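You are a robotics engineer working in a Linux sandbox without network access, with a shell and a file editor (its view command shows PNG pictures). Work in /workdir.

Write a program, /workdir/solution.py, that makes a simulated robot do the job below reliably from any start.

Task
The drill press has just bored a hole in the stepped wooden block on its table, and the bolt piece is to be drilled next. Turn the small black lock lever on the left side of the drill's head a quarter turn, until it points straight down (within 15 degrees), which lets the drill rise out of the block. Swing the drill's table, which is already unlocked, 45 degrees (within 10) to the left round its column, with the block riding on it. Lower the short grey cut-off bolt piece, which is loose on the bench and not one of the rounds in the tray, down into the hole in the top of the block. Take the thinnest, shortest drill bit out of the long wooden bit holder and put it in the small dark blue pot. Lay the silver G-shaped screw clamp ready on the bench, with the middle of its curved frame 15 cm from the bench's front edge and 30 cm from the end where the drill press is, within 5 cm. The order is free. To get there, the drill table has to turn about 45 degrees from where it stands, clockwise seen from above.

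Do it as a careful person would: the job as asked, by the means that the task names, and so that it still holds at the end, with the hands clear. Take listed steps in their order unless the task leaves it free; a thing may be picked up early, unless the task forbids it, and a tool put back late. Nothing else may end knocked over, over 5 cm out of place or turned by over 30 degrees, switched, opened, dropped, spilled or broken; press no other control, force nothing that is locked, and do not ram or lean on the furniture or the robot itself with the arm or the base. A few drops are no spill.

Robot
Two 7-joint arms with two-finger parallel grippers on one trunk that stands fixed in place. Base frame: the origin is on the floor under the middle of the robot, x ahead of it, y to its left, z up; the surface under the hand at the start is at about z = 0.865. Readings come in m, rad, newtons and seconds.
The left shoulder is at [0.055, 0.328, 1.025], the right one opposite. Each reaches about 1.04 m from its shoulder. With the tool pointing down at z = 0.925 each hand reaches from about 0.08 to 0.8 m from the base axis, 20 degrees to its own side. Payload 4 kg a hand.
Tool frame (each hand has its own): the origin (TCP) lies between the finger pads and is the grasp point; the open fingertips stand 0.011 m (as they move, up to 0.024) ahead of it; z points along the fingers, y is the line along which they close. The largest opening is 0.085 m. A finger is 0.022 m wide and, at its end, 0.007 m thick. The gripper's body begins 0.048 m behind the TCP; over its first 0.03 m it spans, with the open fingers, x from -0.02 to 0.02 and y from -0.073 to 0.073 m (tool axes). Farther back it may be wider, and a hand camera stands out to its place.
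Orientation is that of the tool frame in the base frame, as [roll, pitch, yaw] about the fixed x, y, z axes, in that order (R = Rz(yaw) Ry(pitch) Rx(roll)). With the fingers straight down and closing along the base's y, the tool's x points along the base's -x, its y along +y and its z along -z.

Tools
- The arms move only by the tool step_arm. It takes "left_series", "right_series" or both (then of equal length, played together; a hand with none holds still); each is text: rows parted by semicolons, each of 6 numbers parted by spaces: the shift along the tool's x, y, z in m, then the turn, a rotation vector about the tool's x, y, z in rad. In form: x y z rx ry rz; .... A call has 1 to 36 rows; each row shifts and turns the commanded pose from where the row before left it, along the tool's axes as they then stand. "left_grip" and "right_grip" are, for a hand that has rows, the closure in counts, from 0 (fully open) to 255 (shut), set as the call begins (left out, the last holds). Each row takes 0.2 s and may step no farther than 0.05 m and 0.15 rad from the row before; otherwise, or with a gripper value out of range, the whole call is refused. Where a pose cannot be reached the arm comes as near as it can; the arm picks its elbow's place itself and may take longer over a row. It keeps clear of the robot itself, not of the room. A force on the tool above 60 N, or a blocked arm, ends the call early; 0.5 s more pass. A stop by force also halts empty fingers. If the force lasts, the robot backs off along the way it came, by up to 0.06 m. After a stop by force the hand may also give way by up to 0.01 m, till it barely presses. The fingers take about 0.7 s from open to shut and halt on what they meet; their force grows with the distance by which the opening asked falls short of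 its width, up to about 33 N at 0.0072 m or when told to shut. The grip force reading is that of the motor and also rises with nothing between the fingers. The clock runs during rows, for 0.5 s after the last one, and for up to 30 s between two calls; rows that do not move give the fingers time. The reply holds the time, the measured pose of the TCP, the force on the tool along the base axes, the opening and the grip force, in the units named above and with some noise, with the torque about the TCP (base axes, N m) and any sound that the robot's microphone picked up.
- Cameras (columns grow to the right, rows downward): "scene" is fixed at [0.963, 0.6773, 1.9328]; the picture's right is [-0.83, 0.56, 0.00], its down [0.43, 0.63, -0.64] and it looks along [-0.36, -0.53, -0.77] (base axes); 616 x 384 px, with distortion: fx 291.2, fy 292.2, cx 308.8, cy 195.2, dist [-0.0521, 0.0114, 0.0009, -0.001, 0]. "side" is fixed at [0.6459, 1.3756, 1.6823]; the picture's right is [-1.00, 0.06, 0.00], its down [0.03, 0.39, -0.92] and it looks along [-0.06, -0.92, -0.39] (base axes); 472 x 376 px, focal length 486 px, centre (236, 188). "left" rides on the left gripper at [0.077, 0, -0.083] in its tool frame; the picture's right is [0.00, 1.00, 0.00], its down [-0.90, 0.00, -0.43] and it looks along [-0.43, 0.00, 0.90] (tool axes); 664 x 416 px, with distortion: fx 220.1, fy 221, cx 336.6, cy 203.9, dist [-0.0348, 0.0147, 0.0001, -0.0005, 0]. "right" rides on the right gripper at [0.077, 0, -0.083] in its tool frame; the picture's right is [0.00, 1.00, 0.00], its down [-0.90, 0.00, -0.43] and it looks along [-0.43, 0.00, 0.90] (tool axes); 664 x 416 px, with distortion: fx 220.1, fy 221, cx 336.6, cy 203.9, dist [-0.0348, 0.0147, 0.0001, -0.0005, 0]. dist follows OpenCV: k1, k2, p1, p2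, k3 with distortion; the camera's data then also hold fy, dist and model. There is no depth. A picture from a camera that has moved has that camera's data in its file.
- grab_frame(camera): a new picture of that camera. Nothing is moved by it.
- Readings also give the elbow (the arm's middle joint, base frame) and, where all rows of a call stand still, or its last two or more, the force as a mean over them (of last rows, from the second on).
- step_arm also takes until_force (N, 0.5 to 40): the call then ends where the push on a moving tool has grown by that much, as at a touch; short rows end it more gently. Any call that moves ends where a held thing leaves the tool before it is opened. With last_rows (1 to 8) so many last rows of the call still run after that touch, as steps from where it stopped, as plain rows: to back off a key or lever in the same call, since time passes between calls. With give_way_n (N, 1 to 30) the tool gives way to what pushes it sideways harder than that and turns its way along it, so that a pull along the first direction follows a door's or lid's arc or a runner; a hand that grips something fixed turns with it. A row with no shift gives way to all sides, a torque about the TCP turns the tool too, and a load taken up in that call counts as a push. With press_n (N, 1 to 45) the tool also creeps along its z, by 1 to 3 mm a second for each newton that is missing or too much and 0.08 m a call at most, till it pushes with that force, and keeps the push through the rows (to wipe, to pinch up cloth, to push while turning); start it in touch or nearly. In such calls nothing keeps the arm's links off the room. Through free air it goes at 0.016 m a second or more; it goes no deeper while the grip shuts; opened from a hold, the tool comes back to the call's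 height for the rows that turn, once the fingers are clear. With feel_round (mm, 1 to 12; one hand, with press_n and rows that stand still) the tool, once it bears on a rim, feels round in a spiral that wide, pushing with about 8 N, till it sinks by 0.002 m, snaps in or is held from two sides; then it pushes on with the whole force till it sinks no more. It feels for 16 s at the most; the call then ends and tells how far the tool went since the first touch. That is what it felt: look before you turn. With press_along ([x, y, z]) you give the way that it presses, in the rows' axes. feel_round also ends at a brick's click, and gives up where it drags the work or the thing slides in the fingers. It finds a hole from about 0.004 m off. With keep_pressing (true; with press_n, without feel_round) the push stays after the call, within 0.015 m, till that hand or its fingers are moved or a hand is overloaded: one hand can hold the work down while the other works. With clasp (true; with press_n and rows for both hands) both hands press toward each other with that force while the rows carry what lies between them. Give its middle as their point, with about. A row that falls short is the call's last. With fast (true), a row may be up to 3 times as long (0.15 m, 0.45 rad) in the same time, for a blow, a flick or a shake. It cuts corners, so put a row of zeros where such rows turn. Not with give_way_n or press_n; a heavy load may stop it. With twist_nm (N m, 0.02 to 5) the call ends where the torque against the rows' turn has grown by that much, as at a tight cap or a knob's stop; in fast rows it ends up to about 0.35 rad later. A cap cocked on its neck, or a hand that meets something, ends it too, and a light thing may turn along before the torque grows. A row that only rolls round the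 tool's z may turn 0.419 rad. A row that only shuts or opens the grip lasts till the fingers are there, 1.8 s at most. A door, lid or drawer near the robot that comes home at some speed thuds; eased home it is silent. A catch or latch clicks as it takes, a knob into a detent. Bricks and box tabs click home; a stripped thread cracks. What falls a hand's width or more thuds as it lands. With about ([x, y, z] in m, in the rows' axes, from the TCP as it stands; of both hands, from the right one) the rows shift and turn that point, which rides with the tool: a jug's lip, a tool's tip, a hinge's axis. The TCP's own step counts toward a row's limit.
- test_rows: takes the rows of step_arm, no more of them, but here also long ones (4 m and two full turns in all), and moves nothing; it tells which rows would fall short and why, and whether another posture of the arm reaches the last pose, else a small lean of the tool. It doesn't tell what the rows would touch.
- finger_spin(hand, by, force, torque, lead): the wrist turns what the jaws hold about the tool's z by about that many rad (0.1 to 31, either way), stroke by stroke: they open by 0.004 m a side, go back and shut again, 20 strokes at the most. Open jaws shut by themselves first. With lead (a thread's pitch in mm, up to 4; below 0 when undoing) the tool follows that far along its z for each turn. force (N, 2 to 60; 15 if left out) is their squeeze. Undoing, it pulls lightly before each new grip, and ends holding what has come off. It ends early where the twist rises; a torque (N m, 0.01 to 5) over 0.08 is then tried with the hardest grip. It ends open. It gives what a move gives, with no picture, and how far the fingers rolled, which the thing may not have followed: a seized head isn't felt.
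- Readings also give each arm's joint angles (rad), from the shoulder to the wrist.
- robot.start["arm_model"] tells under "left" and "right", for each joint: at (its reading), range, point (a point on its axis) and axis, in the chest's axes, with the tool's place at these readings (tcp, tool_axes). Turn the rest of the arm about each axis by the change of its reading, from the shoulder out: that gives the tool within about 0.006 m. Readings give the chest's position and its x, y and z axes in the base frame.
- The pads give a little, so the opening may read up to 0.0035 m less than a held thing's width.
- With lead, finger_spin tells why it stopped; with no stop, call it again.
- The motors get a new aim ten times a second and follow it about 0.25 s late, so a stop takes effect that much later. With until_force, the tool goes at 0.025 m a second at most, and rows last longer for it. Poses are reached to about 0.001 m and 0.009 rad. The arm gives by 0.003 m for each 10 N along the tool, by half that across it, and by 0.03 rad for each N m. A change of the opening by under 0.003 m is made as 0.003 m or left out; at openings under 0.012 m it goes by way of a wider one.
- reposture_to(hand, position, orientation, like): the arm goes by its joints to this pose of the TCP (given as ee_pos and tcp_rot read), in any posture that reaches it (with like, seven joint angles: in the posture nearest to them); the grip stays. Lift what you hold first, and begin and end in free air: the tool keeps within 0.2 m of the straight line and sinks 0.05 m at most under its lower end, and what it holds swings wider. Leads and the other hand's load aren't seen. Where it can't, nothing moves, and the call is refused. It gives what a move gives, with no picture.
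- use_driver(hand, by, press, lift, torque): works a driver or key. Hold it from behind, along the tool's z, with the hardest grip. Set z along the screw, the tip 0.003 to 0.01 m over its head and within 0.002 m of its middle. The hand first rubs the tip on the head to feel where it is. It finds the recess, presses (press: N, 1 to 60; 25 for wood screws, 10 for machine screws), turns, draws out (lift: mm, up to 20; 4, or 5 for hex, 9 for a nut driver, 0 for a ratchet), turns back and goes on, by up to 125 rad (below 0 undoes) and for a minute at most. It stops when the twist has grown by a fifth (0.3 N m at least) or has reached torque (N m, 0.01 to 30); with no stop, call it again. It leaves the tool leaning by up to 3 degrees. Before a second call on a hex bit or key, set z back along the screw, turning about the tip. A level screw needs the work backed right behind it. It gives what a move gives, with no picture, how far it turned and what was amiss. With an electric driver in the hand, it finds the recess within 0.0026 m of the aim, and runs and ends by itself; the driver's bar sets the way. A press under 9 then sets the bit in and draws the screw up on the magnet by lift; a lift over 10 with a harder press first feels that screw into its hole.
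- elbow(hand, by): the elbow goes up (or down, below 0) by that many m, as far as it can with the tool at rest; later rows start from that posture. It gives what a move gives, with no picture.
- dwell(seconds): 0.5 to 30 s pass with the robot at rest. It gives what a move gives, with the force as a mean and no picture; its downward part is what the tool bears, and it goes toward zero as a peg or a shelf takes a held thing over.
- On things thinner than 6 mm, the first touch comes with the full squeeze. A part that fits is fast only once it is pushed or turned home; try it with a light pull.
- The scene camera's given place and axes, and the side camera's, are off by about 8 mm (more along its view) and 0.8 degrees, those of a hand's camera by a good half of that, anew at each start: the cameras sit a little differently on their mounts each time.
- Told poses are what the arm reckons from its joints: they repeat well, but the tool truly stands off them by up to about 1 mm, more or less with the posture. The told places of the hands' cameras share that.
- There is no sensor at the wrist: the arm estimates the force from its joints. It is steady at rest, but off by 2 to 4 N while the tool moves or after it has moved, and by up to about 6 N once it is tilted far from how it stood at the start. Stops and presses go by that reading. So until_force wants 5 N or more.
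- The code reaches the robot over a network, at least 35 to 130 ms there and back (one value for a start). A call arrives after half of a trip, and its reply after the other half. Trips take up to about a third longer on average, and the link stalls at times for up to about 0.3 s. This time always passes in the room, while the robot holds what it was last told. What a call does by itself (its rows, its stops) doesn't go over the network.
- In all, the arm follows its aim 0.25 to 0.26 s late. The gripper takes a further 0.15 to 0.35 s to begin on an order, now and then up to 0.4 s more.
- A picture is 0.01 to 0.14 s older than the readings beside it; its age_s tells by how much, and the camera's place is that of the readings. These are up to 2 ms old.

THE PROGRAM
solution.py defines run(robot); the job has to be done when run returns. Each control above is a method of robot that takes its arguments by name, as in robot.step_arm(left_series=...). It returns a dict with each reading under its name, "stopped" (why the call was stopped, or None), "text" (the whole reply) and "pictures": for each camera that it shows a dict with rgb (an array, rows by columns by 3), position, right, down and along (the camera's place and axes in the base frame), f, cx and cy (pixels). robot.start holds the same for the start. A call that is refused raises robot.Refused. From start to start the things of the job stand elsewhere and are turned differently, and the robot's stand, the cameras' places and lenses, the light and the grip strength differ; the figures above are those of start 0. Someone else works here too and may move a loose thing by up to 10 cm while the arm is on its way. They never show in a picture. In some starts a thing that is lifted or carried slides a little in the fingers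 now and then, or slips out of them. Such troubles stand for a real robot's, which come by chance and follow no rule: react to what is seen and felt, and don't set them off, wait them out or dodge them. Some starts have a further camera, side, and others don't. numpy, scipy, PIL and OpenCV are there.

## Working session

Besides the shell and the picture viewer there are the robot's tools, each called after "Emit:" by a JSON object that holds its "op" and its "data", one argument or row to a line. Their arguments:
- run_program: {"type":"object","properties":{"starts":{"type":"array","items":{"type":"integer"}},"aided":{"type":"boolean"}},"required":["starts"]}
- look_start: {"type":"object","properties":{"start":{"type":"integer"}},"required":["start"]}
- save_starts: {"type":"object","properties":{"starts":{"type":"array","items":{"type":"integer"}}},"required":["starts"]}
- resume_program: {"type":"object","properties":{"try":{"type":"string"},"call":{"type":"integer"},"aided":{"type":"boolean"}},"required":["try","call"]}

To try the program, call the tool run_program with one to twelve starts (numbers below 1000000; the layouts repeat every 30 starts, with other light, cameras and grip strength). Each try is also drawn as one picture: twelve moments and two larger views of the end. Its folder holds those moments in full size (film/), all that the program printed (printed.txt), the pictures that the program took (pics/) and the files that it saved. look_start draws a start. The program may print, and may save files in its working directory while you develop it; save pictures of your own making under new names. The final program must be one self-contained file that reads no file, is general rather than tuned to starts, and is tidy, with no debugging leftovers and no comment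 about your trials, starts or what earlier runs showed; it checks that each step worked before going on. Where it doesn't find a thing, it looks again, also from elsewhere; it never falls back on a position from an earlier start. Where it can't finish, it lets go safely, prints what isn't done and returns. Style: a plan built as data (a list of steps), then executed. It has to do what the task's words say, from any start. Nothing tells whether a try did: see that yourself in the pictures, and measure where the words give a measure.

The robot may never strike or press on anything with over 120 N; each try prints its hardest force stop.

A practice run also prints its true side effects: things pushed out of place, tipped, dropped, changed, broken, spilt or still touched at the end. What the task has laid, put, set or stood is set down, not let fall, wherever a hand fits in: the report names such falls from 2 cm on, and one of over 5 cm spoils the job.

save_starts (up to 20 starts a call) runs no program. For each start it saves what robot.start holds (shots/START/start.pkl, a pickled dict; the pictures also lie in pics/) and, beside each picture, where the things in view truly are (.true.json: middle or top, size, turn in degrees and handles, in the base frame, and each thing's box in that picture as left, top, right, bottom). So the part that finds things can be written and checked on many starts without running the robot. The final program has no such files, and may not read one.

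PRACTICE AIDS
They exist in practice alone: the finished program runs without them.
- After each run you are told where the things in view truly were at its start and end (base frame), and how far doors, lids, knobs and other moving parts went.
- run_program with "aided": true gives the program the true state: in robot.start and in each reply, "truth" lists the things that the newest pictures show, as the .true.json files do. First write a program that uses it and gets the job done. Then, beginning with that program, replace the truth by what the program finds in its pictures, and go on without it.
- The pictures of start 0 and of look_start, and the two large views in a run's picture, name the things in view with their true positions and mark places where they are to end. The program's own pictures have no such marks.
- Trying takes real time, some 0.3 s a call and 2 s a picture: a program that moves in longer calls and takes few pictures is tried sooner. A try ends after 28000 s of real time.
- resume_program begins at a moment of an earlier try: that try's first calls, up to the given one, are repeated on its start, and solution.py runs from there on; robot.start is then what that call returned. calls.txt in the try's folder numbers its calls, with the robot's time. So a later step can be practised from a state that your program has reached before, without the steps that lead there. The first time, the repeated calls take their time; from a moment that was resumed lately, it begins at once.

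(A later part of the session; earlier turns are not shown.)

Emit:
{"op": "run_program", "data": {
  "starts": [0,1,8,11,15,20],
  "aided": true
}}

```text
start 0: the program ran to its end; ended at 223 s after 123 calls; force stops 0; side effects: none; picture: runs/055_start0/film.png
truly, at the start (base frame, m): quill lock lever middle [0.61, -0.253, 1.272], turned to 90.0 degrees (shut 0.0, open 90.0); drill table middle [0.676, -0.297, 0.978], turned to 0.0 degrees (shut 0.0, open 60.0); cut-off bolt piece middle [0.656, -0.183, 0.878], turned -9.0 degrees; holding block bore top [0.652, -0.311, 1.009], turned -90.0 degrees; 3 mm drill bit middle [0.91, 0.436, 0.903], turned 30.0 degrees; dip pot middle [0.851, 0.048, 0.89], turned 48.0 degrees; rusty screw clamp middle [0.547, 0.077, 0.877], turned -91.0 degrees; workbench top [0.65, 0.54, 0.865], turned -90.0 degrees; chuck sleeve middle [0.652, -0.311, 1.155], turned to 0.0 degrees (shut -290.0, open 700.0); 9.5 mm drill bit middle [0.652, -0.311, 1.089], turned -90.0 degrees; chuck collar middle [0.652, -0.311, 1.179], turned to -0.0 degrees (shut 0.0, open 360.0); vice screw middle [0.57, 0.369, 0.908], turned to -0.0 degrees (shut -4200.0, open 3540.0); quill middle [0.652, -0.311, 1.256], slid to -0.0 (shut -0.036, open 0.014); split holding block middle [0.652, -0.305, 1.01], turned -90.0 degrees; vice jaw middle [0.57, 0.46, 0.897], slid to -0.0 (shut -0.035, open 0.03); drill vice middle [0.57, 0.447, 0.893], turned -90.0 degrees
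truly, at the end (base frame, m): quill lock lever middle [0.61, -0.253, 1.272], turned to 90.0 degrees (shut 0.0, open 90.0); drill table middle [0.676, -0.297, 0.978], turned to 0.0 degrees (shut 0.0, open 60.0); cut-off bolt piece middle [0.656, -0.183, 0.878], turned -9.0 degrees; holding block bore top [0.652, -0.311, 1.009], turned -90.0 degrees; 3 mm drill bit middle [0.864, 0.053, 0.897], turned 173.0 degrees; dip pot middle [0.851, 0.048, 0.89], turned 48.0 degrees; rusty screw clamp middle [0.547, 0.077, 0.877], turned -91.0 degrees; workbench top [0.65, 0.54, 0.865], turned -90.0 degrees; 12 mm drill bit middle [0.91, 0.164, 0.948], turned 30.0 degrees; 10 mm drill bit middle [0.91, 0.198, 0.939], turned -50.0 degrees; steel round middle [0.719, 0.009, 0.874], turned -15.0 degrees; steel round middle [0.69, 0.023, 0.874], turned 25.0 degrees; centre punch middle [0.76, 0.25, 0.869], turned 0.0 degrees; brass round middle [0.713, -0.022, 0.874], turned 70.0 degrees; stock tray middle [0.71, -0.03, 0.873], turned -90.0 degrees; 8 mm drill bit middle [0.91, 0.266, 0.931], turned -130.0 degrees
truly, parts that move: quill lock lever turns from 0 (shut) to 90 (open) degrees: 90 at the start, 90 to 90 on the way, 90 at the end; drill table turns from 0 (shut) to 60 (open) degrees: 0 at the start, 0 to 0 on the way, 0 at the end; chuck sleeve turns from -290 (shut) to 700 (open) degrees: 0 at the start, 0 to 0 on the way, 0 at the end; chuck collar turns from 0 (shut) to 360 (open) degrees: -0 at the start, -0 to -0 on the way, -0 at the end; vice screw turns from -4200 (shut) to 3540 (open) degrees: -0 at the start, -0 to -0 on the way, -0 at the end; quill slides from -36 (shut) to 14 (open) mm: -0 at the start, -0 to -0 on the way, -0 at the end; vice jaw slides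 from -35 (shut) to 30 (open) mm: -0 at the start, -0 to -0 on the way, -0 at the end; clamp pad slides from -34 (shut) to 58 (open) mm: 0 at the start, 0 to 0 on the way, 0 at the end
put the bit in the pot: the left arm finds no clear way
undone []

start 1: the program ran to its end; ended at 966 s after 577 calls; force stops 0; side effects: bit was dropped, not set down; picture: runs/055_start1/film.png
truly, at the start (base frame, m): quill lock lever middle [0.66, -0.353, 1.272], turned to 90.0 degrees (shut 0.0, open 90.0); drill table middle [0.726, -0.397, 0.978], turned to 0.0 degrees (shut 0.0, open 60.0); cut-off bolt piece middle [0.391, -0.286, 0.878], turned 153.0 degrees; holding block bore top [0.702, -0.411, 1.009], turned -90.0 degrees; dip pot middle [0.867, -0.11, 0.89], turned -57.0 degrees; rusty screw clamp middle [0.602, 0.045, 0.877], turned -90.0 degrees; workbench top [0.7, 0.44, 0.865], turned -90.0 degrees; chuck sleeve middle [0.702, -0.411, 1.155], turned to 0.0 degrees (shut -290.0, open 700.0); vice screw middle [0.62, 0.269, 0.908], turned to -0.0 degrees (shut -4200.0, open 3540.0); 9.5 mm drill bit middle [0.702, -0.411, 1.089], turned -90.0 degrees; vice jaw middle [0.62, 0.36, 0.897], slid to -0.0 (shut -0.035, open 0.03); chuck collar middle [0.702, -0.411, 1.179], turned to -0.0 degrees (shut 0.0, open 360.0); drill vice middle [0.62, 0.347, 0.893], turned -90.0 degrees; split holding block middle [0.702, -0.405, 1.01], turned -90.0 degrees; quill middle [0.702, -0.411, 1.256], slid to -0.0 (shut -0.036, open 0.014); middle bench drawer middle [0.451, 0.37, 0.743], slid to 0.0 (shut 0.0, open 0.34)
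truly, at the end (base frame, m): quill lock lever middle [0.66, -0.353, 1.272], turned to 90.0 degrees (shut 0.0, open 90.0); drill table middle [0.726, -0.397, 0.978], turned to 0.0 degrees (shut 0.0, open 60.0); holding block bore top [0.702, -0.411, 1.009], turned -90.0 degrees; dip pot middle [0.867, -0.11, 0.89], turned -57.0 degrees; rusty screw clamp middle [0.602, 0.045, 0.877], turned -90.0 degrees; workbench top [0.7, 0.44, 0.865], turned -90.0 degrees; oil can middle [1.04, 0.46, 0.958], turned -50.0 degrees; 5 mm drill bit middle [0.96, 0.268, 0.916], turned 110.0 degrees; safety goggles middle [0.87, 0.46, 0.902], turned -90.0 degrees; 6 mm drill bit middle [0.96, 0.234, 0.919], turned 150.0 degrees; hex bolt middle [1.075, 0.324, 0.872], turned 25.0 degrees; hex bolt middle [1.092, 0.375, 0.872], turned -50.0 degrees; 7 mm drill bit middle [0.96, 0.2, 0.927], turned -170.0 degrees; drill bit stand middle [0.96, 0.2, 0.882], turned -90.0 degrees; hex bolt middle [1.094, 0.257, 0.872], turned -15.0 degrees; 8 mm drill bit middle [0.96, 0.166, 0.931], turned -130.0 degrees
truly, parts that move: quill lock lever turns from 0 (shut) to 90 (open) degrees: 90 at the start, 90 to 90 on the way, 90 at the end; drill table turns from 0 (shut) to 60 (open) degrees: 0 at the start, 0 to 0 on the way, 0 at the end; chuck sleeve turns from -290 (shut) to 700 (open) degrees: 0 at the start, 0 to 0 on the way, 0 at the end; vice screw turns from -4200 (shut) to 3540 (open) degrees: -0 at the start, -0 to -0 on the way, -0 at the end; vice jaw slides from -35 (shut) to 30 (open) mm: -0 at the start, -0 to -0 on the way, -0 at the end; chuck collar turns from 0 (shut) to 360 (open) degrees: -0 at the start, -0 to -0 on the way, -0 at the end; quill slides from -36 (shut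) to 14 (open) mm: -0 at the start, -0 to -0 on the way, -0 at the end; middle bench drawer slides from 0 (shut) to 340 (open) mm: 0 at the start, 0 to 0 on the way, 0 at the end
put the bit in the pot: the bit slipped out of the fingers
put the bit in the pot: the bit slipped out of the fingers
put the bit in the pot: the bit slipped out of the fingers
put the bit in the pot: the bit slipped out of the fingers
put the bit in the pot: the bit slipped out of the fingers
put the bit in the pot: the bit slipped out of the fingers
put the bit in the pot: the bit slipped out of the fingers
put the bit in the pot: the bit slipped out of the fingers
put the bit in the pot: neither arm finds a clear way to the bit
put the bit in the pot: the bit slipped out of the fingers
put the bit in the pot: the bit is not to be seen
undone ['put the bit in the pot']

start 8: the program ran to its end; ended at 618 s after 409 calls; force stops 0; side effects: none; picture: runs/055_start8/film.png
truly, at the start (base frame, m): quill lock lever middle [0.61, -0.203, 1.272], turned to 90.0 degrees (shut 0.0, open 90.0); drill table middle [0.676, -0.247, 0.978], turned to 0.0 degrees (shut 0.0, open 60.0); cut-off bolt piece middle [0.294, -0.138, 0.878], turned 105.0 degrees; holding block bore top [0.652, -0.261, 1.009], turned -90.0 degrees; dip pot middle [0.821, 0.024, 0.89], turned 24.0 degrees; rusty screw clamp middle [0.552, 0.195, 0.877], turned -90.0 degrees; workbench top [0.65, 0.59, 0.865], turned -90.0 degrees; start button middle [0.589, -0.247, 1.289], slid to -0.0 (shut 0.0, open 0.004); chuck sleeve middle [0.652, -0.261, 1.155], turned to 0.0 degrees (shut -290.0, open 700.0); 9.5 mm drill bit middle [0.652, -0.261, 1.089], turned -90.0 degrees; speed dial middle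 [0.582, -0.267, 1.319], turned to -0.0 degrees (shut 0.0, open 220.0); chuck collar middle [0.652, -0.261, 1.179], turned to -0.0 degrees (shut 0.0, open 360.0); vice screw middle [0.57, 0.419, 0.908], turned to -0.0 degrees (shut -4200.0, open 3540.0); quill middle [0.652, -0.261, 1.256], slid to -0.0 (shut -0.036, open 0.014); split holding block middle [0.652, -0.255, 1.01], turned -90.0 degrees; clamp pad middle [0.515, 0.184, 0.877], slid to 0.0 (shut -0.034, open 0.058)
truly, at the end (base frame, m): quill lock lever middle [0.61, -0.203, 1.272], turned to 90.0 degrees (shut 0.0, open 90.0); drill table middle [0.676, -0.247, 0.978], turned to 0.0 degrees (shut 0.0, open 60.0); holding block bore top [0.652, -0.261, 1.009], turned -90.0 degrees; 3 mm drill bit middle [0.795, 0.27, 0.866], turned 44.0 degrees; dip pot middle [0.821, 0.024, 0.89], turned 24.0 degrees; rusty screw clamp middle [0.552, 0.195, 0.877], turned -90.0 degrees; workbench top [0.65, 0.59, 0.865], turned -90.0 degrees; 12 mm drill bit middle [0.91, 0.214, 0.948], turned 30.0 degrees; 10 mm drill bit middle [0.91, 0.248, 0.939], turned -50.0 degrees; centre punch middle [0.76, 0.3, 0.869], turned 0.0 degrees; 8 mm drill bit middle [0.91, 0.316, 0.931], turned -130.0 degrees; 7 mm drill bit middle [0.91, 0.35, 0.927], turned -170.0 degrees; thread tap middle [0.675, 0.305, 0.874], turned -10.0 degrees; steel round middle [0.719, 0.059, 0.874], turned -15.0 degrees; drill bit stand middle [0.91, 0.35, 0.882], turned -90.0 degrees; steel round middle [0.69, 0.073, 0.874], turned 25.0 degrees
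truly, parts that move: quill lock lever turns from 0 (shut) to 90 (open) degrees: 90 at the start, 90 to 90 on the way, 90 at the end; drill table turns from 0 (shut) to 60 (open) degrees: 0 at the start, 0 to 0 on the way, 0 at the end; start button slides from 0 (shut) to 4 (open) mm: -0 at the start, -0 to -0 on the way, -0 at the end; chuck sleeve turns from -290 (shut) to 700 (open) degrees: 0 at the start, 0 to 0 on the way, 0 at the end; speed dial turns from 0 (shut) to 220 (open) degrees: -0 at the start, -0 to -0 on the way, -0 at the end; chuck collar turns from 0 (shut) to 360 (open) degrees: -0 at the start, -0 to -0 on the way, -0 at the end; vice screw turns from -4200 (shut) to 3540 (open) degrees: -0 at the start, -0 to -0 on the way, -0 at the end; quill slides from -36 (shut) to 14 (open) mm: -0 at the start, -0 to -0 on the way, -0 at the end
put the bit in the pot: the bit slipped out of the fingers
put the bit in the pot: the bit slipped out of the fingers
put the bit in the pot: the bit slipped out of the fingers
put the bit in the pot: the bit did not come between the fingers
put the bit in the pot: the bit did not come between the fingers
put the bit in the pot: the bit slipped out of the fingers
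put the bit in the pot: the bit slipped out of the fingers
put the bit in the pot: the bit slipped out of the fingers
put the bit in the pot: the bit slipped out of the fingers
put the bit in the pot: the bit slipped out of the fingers
put the bit in the pot: the bit slipped out of the fingers
undone ['put the bit in the pot']

start 11: the program ran to its end; ended at 419 s after 264 calls; force stops 0; side effects: bit was dropped, not set down; picture: runs/055_start11/film.png
truly, at the start (base frame, m): quill lock lever middle [0.66, -0.353, 1.272], turned to 90.0 degrees (shut 0.0, open 90.0); drill table middle [0.726, -0.397, 0.978], turned to 0.0 degrees (shut 0.0, open 60.0); cut-off bolt piece middle [0.593, -0.157, 0.878], turned -41.0 degrees; holding block bore top [0.702, -0.411, 1.009], turned -90.0 degrees; 3 mm drill bit middle [0.96, 0.336, 0.903], turned 30.0 degrees; dip pot middle [0.866, -0.015, 0.89], turned -172.0 degrees; rusty screw clamp middle [0.602, 0.045, 0.877], turned -90.0 degrees; workbench top [0.7, 0.44, 0.865], turned -90.0 degrees; start button middle [0.639, -0.397, 1.289], slid to -0.0 (shut 0.0, open 0.004); stop button middle [0.642, -0.435, 1.289], slid to -0.0 (shut 0.0, open 0.004); speed dial middle [0.632, -0.417, 1.319], turned to -0.0 degrees (shut 0.0, open 220.0); vice screw middle [0.62, 0.269, 0.908], turned to -0.0 degrees (shut -4200.0, open 3540.0); chuck sleeve middle [0.702, -0.411, 1.155], turned to 0.0 degrees (shut -290.0, open 700.0); 9.5 mm drill bit middle [0.702, -0.411, 1.089], turned -90.0 degrees; vice jaw middle [0.62, 0.36, 0.897], slid to -0.0 (shut -0.035, open 0.03); chuck collar middle [0.702, -0.411, 1.179], turned to -0.0 degrees (shut 0.0, open 360.0)
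truly, at the end (base frame, m): quill lock lever middle [0.66, -0.353, 1.272], turned to 90.0 degrees (shut 0.0, open 90.0); drill table middle [0.726, -0.397, 0.978], turned to 0.0 degrees (shut 0.0, open 60.0); cut-off bolt piece middle [0.593, -0.157, 0.878], turned -41.0 degrees; holding block bore top [0.702, -0.411, 1.009], turned -90.0 degrees; 3 mm drill bit middle [0.897, 0.087, 0.866], turned -28.0 degrees; dip pot middle [0.866, -0.015, 0.89], turned -172.0 degrees; rusty screw clamp middle [0.602, 0.045, 0.877], turned -90.0 degrees; workbench top [0.7, 0.44, 0.865], turned -90.0 degrees; centre punch middle [0.81, 0.15, 0.869], turned 0.0 degrees; 8 mm drill bit middle [0.96, 0.165, 0.931], turned -130.0 degrees; thread tap middle [0.725, 0.155, 0.874], turned -10.0 degrees; 10 mm drill bit middle [0.96, 0.097, 0.939], turned -50.0 degrees; 7 mm drill bit middle [0.96, 0.199, 0.927], turned -170.0 degrees; 12 mm drill bit middle [0.96, 0.063, 0.948], turned 30.0 degrees; aluminium flat bar middle [0.77, 0.26, 0.87], turned -70.0 degrees; 6 mm drill bit middle [0.959, 0.233, 0.919], turned 150.0 degrees
truly, parts that move: quill lock lever turns from 0 (shut) to 90 (open) degrees: 90 at the start, 90 to 90 on the way, 90 at the end; drill table turns from 0 (shut) to 60 (open) degrees: 0 at the start, 0 to 0 on the way, 0 at the end; start button slides from 0 (shut) to 4 (open) mm: -0 at the start, -0 to -0 on the way, -0 at the end; stop button slides from 0 (shut) to 4 (open) mm: -0 at the start, -0 to -0 on the way, -0 at the end; speed dial turns from 0 (shut) to 220 (open) degrees: -0 at the start, -0 to -0 on the way, -0 at the end; vice screw turns from -4200 (shut) to 3540 (open) degrees: -0 at the start, -0 to -0 on the way, -0 at the end; chuck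 sleeve turns from -290 (shut) to 700 (open) degrees: 0 at the start, 0 to 0 on the way, 0 at the end; vice jaw slides from -35 (shut) to 30 (open) mm: -0 at the start, -0 to -0 on the way, -0 at the end
put the bit in the pot: the bit slipped out of the fingers
put the bit in the pot: the bit slipped out of the fingers
put the bit in the pot: neither arm finds a clear way to the bit
put the bit in the pot: neither arm finds a clear way to the bit
put the bit in the pot: neither arm finds a clear way to the bit
put the bit in the pot: neither arm finds a clear way to the bit
put the bit in the pot: neither arm finds a clear way to the bit
put the bit in the pot: neither arm finds a clear way to the bit
put the bit in the pot: neither arm finds a clear way to the bit
put the bit in the pot: neither arm finds a clear way to the bit
put the bit in the pot: neither arm finds a clear way to the bit
undone ['put the bit in the pot']

start 15: the program ran to its end; ended at 237 s after 129 calls; force stops 0; side effects: none; picture: runs/055_start15/film.png
truly, at the start (base frame, m): quill lock lever middle [0.61, -0.253, 1.272], turned to 90.0 degrees (shut 0.0, open 90.0); drill table middle [0.676, -0.297, 0.978], turned to 0.0 degrees (shut 0.0, open 60.0); cut-off bolt piece middle [0.425, 0.046, 0.878], turned -143.0 degrees; holding block bore top [0.652, -0.311, 1.009], turned -90.0 degrees; 3 mm drill bit middle [0.91, 0.436, 0.903], turned 30.0 degrees; dip pot middle [1.017, 0.059, 0.89], turned -13.0 degrees; rusty screw clamp middle [0.551, 0.211, 0.877], turned -93.0 degrees; workbench top [0.65, 0.54, 0.865], turned -90.0 degrees; start button middle [0.589, -0.297, 1.289], slid to -0.0 (shut 0.0, open 0.004); chuck sleeve middle [0.652,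 -0.311, 1.155], turned to 0.0 degrees (shut -290.0, open 700.0); 9.5 mm drill bit middle [0.652, -0.311, 1.089], turned -90.0 degrees; speed dial middle [0.582, -0.317, 1.319], turned to -0.0 degrees (shut 0.0, open 220.0); chuck collar middle [0.652, -0.311, 1.179], turned to -0.0 degrees (shut 0.0, open 360.0); vice screw middle [0.57, 0.369, 0.908], turned to -0.0 degrees (shut -4200.0, open 3540.0); quill middle [0.652, -0.311, 1.256], slid to -0.0 (shut -0.036, open 0.014); split holding block middle [0.652, -0.305, 1.01], turned -90.0 degrees
truly, at the end (base frame, m): quill lock lever middle [0.61, -0.253, 1.272], turned to 90.0 degrees (shut 0.0, open 90.0); drill table middle [0.676, -0.297, 0.978], turned to 0.0 degrees (shut 0.0, open 60.0); holding block bore top [0.652, -0.311, 1.009], turned -90.0 degrees; 3 mm drill bit middle [1.03, 0.056, 0.897], turned -54.0 degrees; dip pot middle [1.017, 0.059, 0.89], turned -13.0 degrees; rusty screw clamp middle [0.551, 0.211, 0.877], turned -93.0 degrees; workbench top [0.65, 0.54, 0.865], turned -90.0 degrees; 12 mm drill bit middle [0.91, 0.164, 0.948], turned 30.0 degrees; 10 mm drill bit middle [0.91, 0.198, 0.939], turned -50.0 degrees; work lamp button middle [1.08, 0.17, 1.15], slid to -0.0 (shut 0.0, open 0.003); 8 mm drill bit middle [0.91, 0.266, 0.931], turned -130.0 degrees; drill press plug middle [1.094, 0.0, 1.02], turned -90.0 degrees; 7 mm drill bit middle [0.91, 0.3, 0.927], turned -170.0 degrees; drill bit stand middle [0.91, 0.3, 0.882], turned -90.0 degrees; 6 mm drill bit middle [0.91, 0.334, 0.919], turned 150.0 degrees; drill press cord middle [0.968, -0.148, 0.968]
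truly, parts that move: quill lock lever turns from 0 (shut) to 90 (open) degrees: 90 at the start, 90 to 90 on the way, 90 at the end; drill table turns from 0 (shut) to 60 (open) degrees: 0 at the start, 0 to 0 on the way, 0 at the end; start button slides from 0 (shut) to 4 (open) mm: -0 at the start, -0 to -0 on the way, -0 at the end; chuck sleeve turns from -290 (shut) to 700 (open) degrees: 0 at the start, 0 to 0 on the way, 0 at the end; speed dial turns from 0 (shut) to 220 (open) degrees: -0 at the start, -0 to -0 on the way, -0 at the end; chuck collar turns from 0 (shut) to 360 (open) degrees: -0 at the start, -0 to -0 on the way, -0 at the end; vice screw turns from -4200 (shut) to 3540 (open) degrees: -0 at the start, -0 to -0 on the way, -0 at the end; quill slides from -36 (shut) to 14 (open) mm: -0 at the start, -0 to -0 on the way, -0 at the end
put the bit in the pot: the bit slipped out of the fingers
undone []

start 20: the program ran to its end; ended at 683 s after 367 calls; force stops 0; side effects: none; picture: runs/055_start20/film.png
truly, at the start (base frame, m): quill lock lever middle [0.61, -0.303, 1.272], turned to 90.0 degrees (shut 0.0, open 90.0); drill table middle [0.676, -0.347, 0.978], turned to 0.0 degrees (shut 0.0, open 60.0); cut-off bolt piece middle [0.627, -0.037, 0.878], turned -28.0 degrees; holding block bore top [0.652, -0.361, 1.009], turned -90.0 degrees; dip pot middle [0.833, -0.1, 0.89], turned -4.0 degrees; rusty screw clamp middle [0.552, 0.095, 0.877], turned -90.0 degrees; workbench top [0.65, 0.49, 0.865], turned -90.0 degrees; chuck sleeve middle [0.652, -0.361, 1.155], turned to 0.0 degrees (shut -290.0, open 700.0); 9.5 mm drill bit middle [0.652, -0.361, 1.089], turned -90.0 degrees; chuck collar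 middle [0.652, -0.361, 1.179], turned to -0.0 degrees (shut 0.0, open 360.0); speed dial middle [0.582, -0.367, 1.319], turned to -0.0 degrees (shut 0.0, open 220.0); vice screw middle [0.57, 0.319, 0.908], turned to -0.0 degrees (shut -4200.0, open 3540.0); split holding block middle [0.652, -0.355, 1.01], turned -90.0 degrees; quill middle [0.652, -0.361, 1.256], slid to -0.0 (shut -0.036, open 0.014); vice jaw middle [0.57, 0.41, 0.897], slid to -0.0 (shut -0.035, open 0.03); drill vice middle [0.57, 0.397, 0.893], turned -90.0 degrees
truly, at the end (base frame, m): quill lock lever middle [0.61, -0.303, 1.272], turned to 90.0 degrees (shut 0.0, open 90.0); drill table middle [0.676, -0.347, 0.978], turned to 0.0 degrees (shut 0.0, open 60.0); cut-off bolt piece middle [0.627, -0.037, 0.878], turned -28.0 degrees; holding block bore top [0.652, -0.361, 1.009], turned -90.0 degrees; 3 mm drill bit middle [0.79, 0.366, 0.896], turned 7.0 degrees; dip pot middle [0.833, -0.1, 0.89], turned -4.0 degrees; rusty screw clamp middle [0.552, 0.095, 0.877], turned -90.0 degrees; workbench top [0.65, 0.49, 0.865], turned -90.0 degrees; 9.5 mm drill bit middle [0.652, -0.361, 1.089], turned -90.0 degrees; split holding block middle [0.652, -0.355, 1.01], turned -90.0 degrees; chuck sleeve middle [0.652, -0.361, 1.155], turned to 0.0 degrees (shut -290.0, open 700.0); chuck collar middle [0.652, -0.361, 1.179], turned to -0.0 degrees (shut 0.0, open 360.0); quill middle [0.652, -0.361, 1.256], slid to -0.0 (shut -0.036, open 0.014); speed dial middle [0.582, -0.367, 1.319], turned to -0.0 degrees (shut 0.0, open 220.0); table collar middle [0.781, -0.35, 0.96], slid to -0.013 (shut 0.0, open 0.13); aluminium round middle [0.683, -0.127, 0.874], turned 12.0 degrees
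truly, parts that move: quill lock lever turns from 0 (shut) to 90 (open) degrees: 90 at the start, 90 to 90 on the way, 90 at the end; drill table turns from 0 (shut) to 60 (open) degrees: 0 at the start, 0 to 0 on the way, 0 at the end; chuck sleeve turns from -290 (shut) to 700 (open) degrees: 0 at the start, 0 to 0 on the way, 0 at the end; chuck collar turns from 0 (shut) to 360 (open) degrees: -0 at the start, -0 to -0 on the way, -0 at the end; speed dial turns from 0 (shut) to 220 (open) degrees: -0 at the start, -0 to -0 on the way, -0 at the end; vice screw turns from -4200 (shut) to 3540 (open) degrees: -0 at the start, -0 to -0 on the way, -0 at the end; quill slides from -36 (shut) to 14 (open) mm: -0 at the start, -0 to -0 on the way, -0 at the end; vice jaw slides from -35 (shut) to 30 (open) mm: -0 at the start, -0 to -0 on the way, -0 at the end
put the bit in the pot: the bit slipped out of the fingers
put the bit in the pot: the bit slipped out of the fingers
put the bit in the pot: the bit is not to be seen
put the bit in the pot: the bit is not to be seen
put the bit in the pot: the bit is not to be seen
undone ['put the bit in the pot']
```

```bash
cd /workdir && for s in 8 15 11; do echo "=== $s"; awk '/DROPPING/{f=1} f' runs/055_start$s/log.txt | grep -E "best_hold|reach l|step l|TROUBLE|HELD|MOVED|note bit" | grep -vE "reach l 112|w 0.085" | cut -c1-175 | sed -n 6,48p; done
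```

```text
=== 8
[93 180s]   HELD bit [-135.  -25.   73.] vs foot [-15.  51. -78.] tilt 90 yaw 17.0 w 0.0299 T 
[93 180s] step l [0.8126 0.3753 1.0147] F [ 0.9 -0.3  3. ] w 0.0299 f0 {'left_grip': 165}  {'heard': 'thud'}
[94 182s]   HELD bit [-135.  -25.   73.] vs foot [-15.  51. -78.] tilt 90 yaw 17.0 w 0.0000 T 
[94 182s] step l [0.8126 0.3753 1.0147] F [ 0.9 -0.2  3.1] w 0.0000 f26 {'left_grip': 255}  
[94 182s] TROUBLE the bit slipped out of the fingers
[94 182s]   note bit [0.8203 0.3677 0.865 ] 0.2 FALLEN err [ 15.3 -51.3] true [0.805 0.419 0.866] yaw 17.0 tilt 90 cpu0.0
[95 183s] step l [0.8126 0.3753 1.0147] F [ 1.  -0.2  2.9] w 0.0169 f0 {'left_grip': 204}  
[96 184s] step l [0.8126 0.3745 1.0595] F [0.7 0.  1.7] w 0.0169 f0   
[97 187s] step l [0.7734 0.3323 0.9916] F [-0.2 -3.8  2.8] w 0.0169 f0   
[98 188s] step l [0.7735 0.3309 0.9916] F [ 0.9 -4.5  1. ] w 0.0169 f0   
[121 212s]   note bit [0.8045 0.4203 0.865 ] 107.9 FALLEN err [-0.5  1.3] true [0.805 0.419 0.866] yaw 17.0 tilt 90 cpu0.0
[121 212s]   best_hold bit ('left', -34, 0) cpu1.3
[122 216s] step l [0.7044 0.4468 1.0212] F [-1.4 -0.8  2.5] w 0.0247 f0 {'left_grip': 180}  
[123 218s] step l [0.7843 0.4561 0.9496] F [ 1.4 -0.1  3.6] w 0.0247 f0   
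[124 219s] step l [0.7859 0.4565 0.9491] F [-0.4 -0.5  3.9] w 0.0247 f0   
[124 219s]   reach l 10 ways az -62 p 56 cost 0.7 q [-0.3  1.2  0.7  0.4  1.9 -1.7 -1.6] cpu0.2
[126 220s]   note bit [0.8045 0.4202 0.865 ] 107.5 FALLEN err [-0.5  1.2] true [0.805 0.419 0.866] yaw 17.0 tilt 90 cpu0.0
[127 224s] step l [0.8022 0.4208 0.8917] F [1.5 0.1 3.3] w 0.0247 f0 {'until_force': 9}  
[129 226s]   note bit [0.8042 0.4197 0.865 ] 107.6 FALLEN err [-0.8  0.7] true [0.805 0.419 0.866] yaw 17.0 tilt 90 cpu0.0
[130 228s] step l [0.8021 0.4208 0.8917] F [2.8 0.  3.3] w 0.0247 f0 {'until_force': 6} stopped in row 6 (left hand): the force on the tool changed by as much as was asked; th
[131 230s] step l [0.8023 0.4208 0.892 ] F [0.7 1.7 5.7] w 0.0029 f28 {'left_grip': 255}  
[132 232s]   HELD bit [-12.   0.  22.] vs foot [ 14. -27.  -0.] tilt 90 yaw 20.0 w 0.0029 T 
[132 232s] step l [0.8021 0.4211 0.9363] F [ 2.8 -2.2  2.4] w 0.0029 f28   
[133 233s]   HELD bit [-82. -24.  36.] vs foot [ 14.  26. -51.] tilt 90 yaw -131.0 w 0.0000 T 
[133 233s] step l [0.8019 0.3646 0.9449] F [ 1.9 -0.1  1.7] w 0.0000 f26  stopped in row 2 (left hand): the held thing left the tool; the commanded pose is now the measured on
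[133 233s] TROUBLE the bit slipped out of the fingers
[133 233s]   note bit [0.7883 0.3868 0.865 ] 107.6 FALLEN err [-13.7 -26.2] true [0.802 0.413 0.866] yaw -131.0 tilt 90 cpu0.0
[134 235s] step l [0.8019 0.3647 0.9447] F [ 1.2 -0.7  3.2] w 0.0169 f0 {'left_grip': 204}  
[135 236s] step l [0.8012 0.3652 0.9906] F [-0.3  0.4  1.1] w 0.0169 f0   
[136 239s] step l [0.7834 0.2976 0.9905] F [ 2.1 -3.4  2.4] w 0.0169 f0   
[137 240s] step l [0.7841 0.2959 0.9914] F [ 0.6 -1.2  2. ] w 0.0169 f0   
[153 260s]   note bit [0.8011 0.4146 0.865 ] 139.0 FALLEN err [-0.9  1.6] true [0.802 0.413 0.866] yaw -131.0 tilt 90 cpu0.0
[153 260s]   best_hold bit ('left', -34, 0) cpu1.3
[154 263s] step l [0.6898 0.4185 1.0218] F [ 0.9 -0.7  1.1] w 0.0255 f0 {'left_grip': 180}  
[155 265s] step l [0.7706 0.4409 0.9477] F [-0.4 -1.4  1.8] w 0.0255 f0   
[156 266s] step l [0.7701 0.4415 0.9506] F [-1.2  0.   2.5] w 0.0255 f0   
[156 266s]   reach l 10 ways az -41 p 56 cost 0.0 q [-0.8  1.1 -1.2  1.   0.6  1.1  0.7] cpu0.2
[158 267s]   note bit [0.8015 0.4133 0.865 ] 138.9 FALLEN err [-0.5  0.3] true [0.802 0.413 0.866] yaw -131.0 tilt 90 cpu0.0
[159 271s] step l [0.8003 0.4139 0.8914] F [0.3 0.8 2.3] w 0.0255 f0 {'until_force': 9}  
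[161 272s]   note bit [0.8014 0.4129 0.865 ] 138.8 FALLEN err [-0.6 -0.1] true [0.802 0.413 0.866] yaw -131.0 tilt 90 cpu0.0
[162 274s] step l [0.8006 0.4142 0.8913] F [0.  1.3 7.2] w 0.0255 f1 {'until_force': 6}  
[163 276s] step l [0.8017 0.4151 0.8937] F [-0.6  1.1 10.3] w 0.0000 f22 {'left_grip': 255}  
[164 278s]   MOVED bit [0.803 0.415 0.867] -> [0.807 0.42  0.866] tilt 90 yaw -129.0
=== 15
[72 148s]   HELD bit [-96. -42.  86.] vs foot [ 38.  22. -59.] tilt 90 yaw -63.0 w 0.0300 T 
[72 148s] step l [0.807  0.2445 0.9944] F [-0.6  1.8  1.3] w 0.0300 f0 {'left_grip': 165}  
[73 150s]   HELD bit [-96. -42.  86.] vs foot [ 38.  22. -59.] tilt 90 yaw -63.0 w 0.0000 T 
[73 150s] step l [0.807  0.2445 0.9944] F [-0.6  1.8  1.2] w 0.0000 f21 {'left_grip': 255}  
[73 150s] TROUBLE the bit slipped out of the fingers
[73 150s]   note bit [0.8101 0.2333 0.865 ] -0.2 FALLEN err [-37.9 -21.7] true [0.848 0.255 0.866] yaw -63.0 tilt 90 cpu0.0
[74 151s] step l [0.807  0.2445 0.9944] F [-0.5  1.7  1.1] w 0.0168 f0 {'left_grip': 204}  
[75 152s] step l [0.8067 0.2446 1.0393] F [0.6 1.9 2.7] w 0.0168 f0   
[76 157s] step l [0.7811 0.2489 0.9911] F [0.1 0.1 0.6] w 0.0168 f0   
[77 158s] step l [0.7807 0.2506 0.9909] F [-0.3  0.   2.3] w 0.0168 f0   
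[100 192s]   note bit [0.848  0.2542 0.865 ] 28.2 FALLEN err [-0.  -0.8] true [0.848 0.255 0.866] yaw -63.0 tilt 90 cpu0.0
[100 192s]   best_hold bit ('left', -34, 0) cpu1.6
[101 196s] step l [0.7548 0.3011 1.0216] F [1.4 0.4 4.4] w 0.0255 f0 {'left_grip': 180}  
[102 199s] step l [0.8122 0.2348 0.9508] F [ 1.7 -0.6 -0.7] w 0.0255 f0   
[103 201s] step l [0.8119 0.2349 0.9473] F [ 0.9 -1.4  1.7] w 0.0255 f0   
[103 201s]   reach l 10 ways az 28 p 56 cost 0.0 q [ 0.2  0.9 -0.3  1.   0.8  1.  -1.2] cpu0.3
[105 202s]   note bit [0.846  0.2533 0.865 ] 27.4 FALLEN err [-2.  -1.7] true [0.848 0.255 0.866] yaw -63.0 tilt 90 cpu0.0
[106 206s] step l [0.8448 0.2516 0.8932] F [-3.1 -2.6  1.9] w 0.0255 f0 {'until_force': 9}  
[108 207s]   note bit [0.846  0.2528 0.865 ] 27.8 FALLEN err [-2.  -2.2] true [0.848 0.255 0.866] yaw -63.0 tilt 90 cpu0.0
[109 210s] step l [0.8447 0.2517 0.8932] F [-1.5 -1.1  0.9] w 0.0255 f0 {'until_force': 6} stopped in row 6 (left hand): the force on the tool changed by as much as was asked;
[110 211s] step l [0.8447 0.2517 0.8934] F [ 1.2 -2.4  1. ] w 0.0028 f22 {'left_grip': 255}  
[111 213s]   HELD bit [-11.  -2.  24.] vs foot [29. 17.  0.] tilt 90 yaw -63.0 w 0.0028 T 
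[111 213s] step l [0.8446 0.2515 0.9383] F [ 1.  -1.3  0.5] w 0.0028 f22   
[112 216s]   HELD bit [-11.  -1.  25.] vs foot [29. 16. -0.] tilt 90 yaw -63.0 w 0.0028 T 
[112 216s] step l [0.8245 0.2531 1.0178] F [ 1.6 -1.   2.1] w 0.0028 f22   
[113 219s]   HELD bit [-13.  -3.  23.] vs foot [23. -7. 20.] tilt 129 yaw -68.0 w 0.0028 T 
[113 219s] step l [0.9459 0.0786 1.1699] F [-0.9  0.1  3.5] w 0.0028 f22   
[114 220s]   HELD bit [-13.  -3.  23.] vs foot [23. -6. 20.] tilt 129 yaw -68.0 w 0.0028 T 
[114 220s] step l [0.9926 0.0642 0.9911] F [0.8 2.2 3.1] w 0.0028 f23   
[114 220s]   reach l 5 ways az -22 p 17 cost 5.0 q [ 0.1  1.2 -0.2  0.8  0.8 -0.1 -0.6] cpu1.0
[115 222s]   HELD bit [-13.  -3.  23.] vs foot [23. -7. 20.] tilt 128 yaw -68.0 w 0.0028 T 
[115 222s] step l [1.0111 0.0574 0.958 ] F [-0.4  1.9  1.9] w 0.0028 f22   
[116 224s]   HELD bit [-13.  -2.  23.] vs foot [23. -7. 20.] tilt 129 yaw -68.0 w 0.0028 T 
[116 224s] step l [1.0105 0.0566 0.9352] F [0.3 0.4 3.7] w 0.0028 f22 {'until_force': 6}  
[117 225s]   HELD bit [-13.  -3.  23.] vs foot [23. -6. 20.] tilt 129 yaw -68.0 w 0.0028 T 
[118 225s]   HELD bit [-13.  -3.  23.] vs foot [23. -6. 20.] tilt 129 yaw -68.0 w 0.0028 T 
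[119 226s]   MOVED bit [1.028 0.053 0.916] -> [1.03  0.056 0.897] tilt 155 yaw -54.0
[119 226s] step l [1.0106 0.0571 0.9352] F [0.1 0.4 3.8] w 0.0168 f0 {'left_grip': 204}  
[120 228s] step l [0.9931 0.0644 0.989 ] F [-1.2  2.2  3. ] w 0.0168 f0   
[120 228s]   note bit [1.017  0.0573 0.865 ] 0.0 FALLEN err [-13.    1.3] true [1.03  0.056 0.897] yaw -54.0 tilt 155 cpu0.0
[121 230s] step l [0.914  0.0729 1.0229] F [ 0.6 -1.   1.5] w 0.0168 f0   
[122 230s] step l [0.9144 0.0726 1.0218] F [0.8 0.5 1.5] w 0.0168 f0   
=== 11
[92 173s] step l [0.8695 0.0603 0.9856] F [-3.1 -1.1  2.5] w 0.0028 f38   
[92 173s]   reach l 24 ways az -30 p 42 cost 0.0 q [ 0.   1.  -0.6  1.   0.5  0.5  0. ] cpu1.3
[93 175s]   HELD bit [-82. -38.  88.] vs foot [ 17.  34. -50.] tilt 90 yaw -28.0 w 0.0301 T 
[93 175s] step l [0.8694 0.0594 0.9858] F [-2.8 -1.   2.9] w 0.0301 f0 {'left_grip': 165}  
[94 177s]   HELD bit [-82. -38.  88.] vs foot [ 17.  34. -50.] tilt 90 yaw -28.0 w 0.0000 T 
[94 177s] step l [0.8694 0.0594 0.9858] F [-2.7 -0.9  2.9] w 0.0000 f34 {'left_grip': 255}  
[94 177s] TROUBLE the bit slipped out of the fingers
[94 177s]   note bit [0.8798 0.0534 0.865 ] 0.2 FALLEN err [-17.2 -33.6] true [0.897 0.087 0.866] yaw -28.0 tilt 90 cpu0.0
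[95 178s] step l [0.8694 0.0594 0.9858] F [-2.7 -0.7  2.9] w 0.0167 f0 {'left_grip': 204}  
[96 180s] step l [0.8688 0.0598 1.03  ] F [-3.   0.1  1.3] w 0.0167 f0   
[97 185s] step l [0.4421 0.7163 1.1748] F [-1.6 -1.1  1.1] w 0.0167 f0   
[98 186s] step l [0.4434 0.7168 1.1742] F [-2.3  0.   0. ] w 0.0167 f0   
[98 186s]   reach l 24 ways az 50 p 45 cost 0.0 q [-0.7  0.   0.1  1.7  0.2  0.6 -0.2] cpu0.1
[119 225s] step l [0.8229 0.163  0.9911] F [-3.7 -1.2  0.8] w 0.0167 f0   
[120 226s] step l [0.8258 0.1649 0.9907] F [-3.7 -2.2  1.3] w 0.0167 f0   
[121 228s] step l [0.8258 0.1649 0.991 ] F [-3.6 -2.   1. ] w 0.0849 f0 {'left_grip': 0}  
[124 232s] step l [0.7767 0.1747 1.1702] F [-2.1 -0.9  1. ] w 0.0849 f0   
[125 235s] step l [0.8203 0.2692 1.0732] F [-4.2 -1.4  1.8] w 0.0849 f0   
[126 236s] step l [0.8406 0.2669 0.9899] F [-4.3 -0.4  2.8] w 0.0849 f0   
[129 242s] step l [0.7765 0.0473 1.023 ] F [-1.  -1.1  0.1] w 0.0849 f0   
[130 244s] step l [0.7763 0.0464 1.0208] F [-2.3  0.6  1.2] w 0.0849 f0   
[133 248s] step l [0.8005 0.1205 1.0234] F [-3.7 -1.5  1.8] w 0.0849 f0   
[134 249s] step l [0.8006 0.1204 1.021 ] F [-4.1 -1.5  1.7] w 0.0849 f0   
[136 250s]   note bit [0.8965 0.0868 0.865 ] 62.7 FALLEN err [-0.5 -0.2] true [0.897 0.087 0.866] yaw -28.0 tilt 90 cpu0.0
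[136 250s]   best_hold bit None cpu1.0
[136 250s] TROUBLE neither arm finds a clear way to the bit
[137 257s] step l [0.8256 0.1662 0.9924] F [-3.2 -3.5  1.4] w 0.0849 f0   
[138 258s] step l [0.8264 0.1655 0.9906] F [-5.  -4.1  2.6] w 0.0849 f0   
[141 262s] step l [0.8399 0.2669 0.9919] F [-4.3 -2.6  1.5] w 0.0849 f0   
[142 264s] step l [0.8401 0.2691 0.9896] F [-3.3 -2.6  2.6] w 0.0849 f0   
[145 268s] step l [0.6534 0.114  0.9975] F [-1.  -0.6  1.4] w 0.0849 f0   
[146 270s] step l [0.7684 0.0726 0.9965] F [-1.3 -2.1  1.4] w 0.0849 f0   
[149 273s] step l [0.8155 0.1513 1.0225] F [-2.8 -0.7 -0.5] w 0.0849 f0   
[150 274s] step l [0.8142 0.1505 1.022 ] F [-2.1 -0.8 -0.3] w 0.0849 f0   
[152 275s]   note bit [0.8965 0.0862 0.865 ] 62.7 FALLEN err [-0.5 -0.8] true [0.897 0.087 0.866] yaw -28.0 tilt 90 cpu0.0
[152 275s]   best_hold bit None cpu0.9
[152 275s] TROUBLE neither arm finds a clear way to the bit
[153 279s] step l [0.8251 0.1655 0.9912] F [-3.2 -1.5  1.2] w 0.0849 f0   
[154 280s] step l [0.8259 0.1658 0.9902] F [-1.5 -0.9  0.9] w 0.0849 f0   
[157 283s] step l [0.8409 0.2676 0.9909] F [-1.7 -2.4  2.9] w 0.0849 f0   
[158 284s] step l [0.8401 0.2678 0.9907] F [-1.4 -2.2  2.5] w 0.0849 f0   
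[161 288s] step l [0.7679 0.0723 0.9977] F [-3.1 -1.7  2.8] w 0.0849 f0   
[162 289s] step l [0.7672 0.0731 0.9972] F [-2.8 -2.1  2.8] w 0.0849 f0   
```

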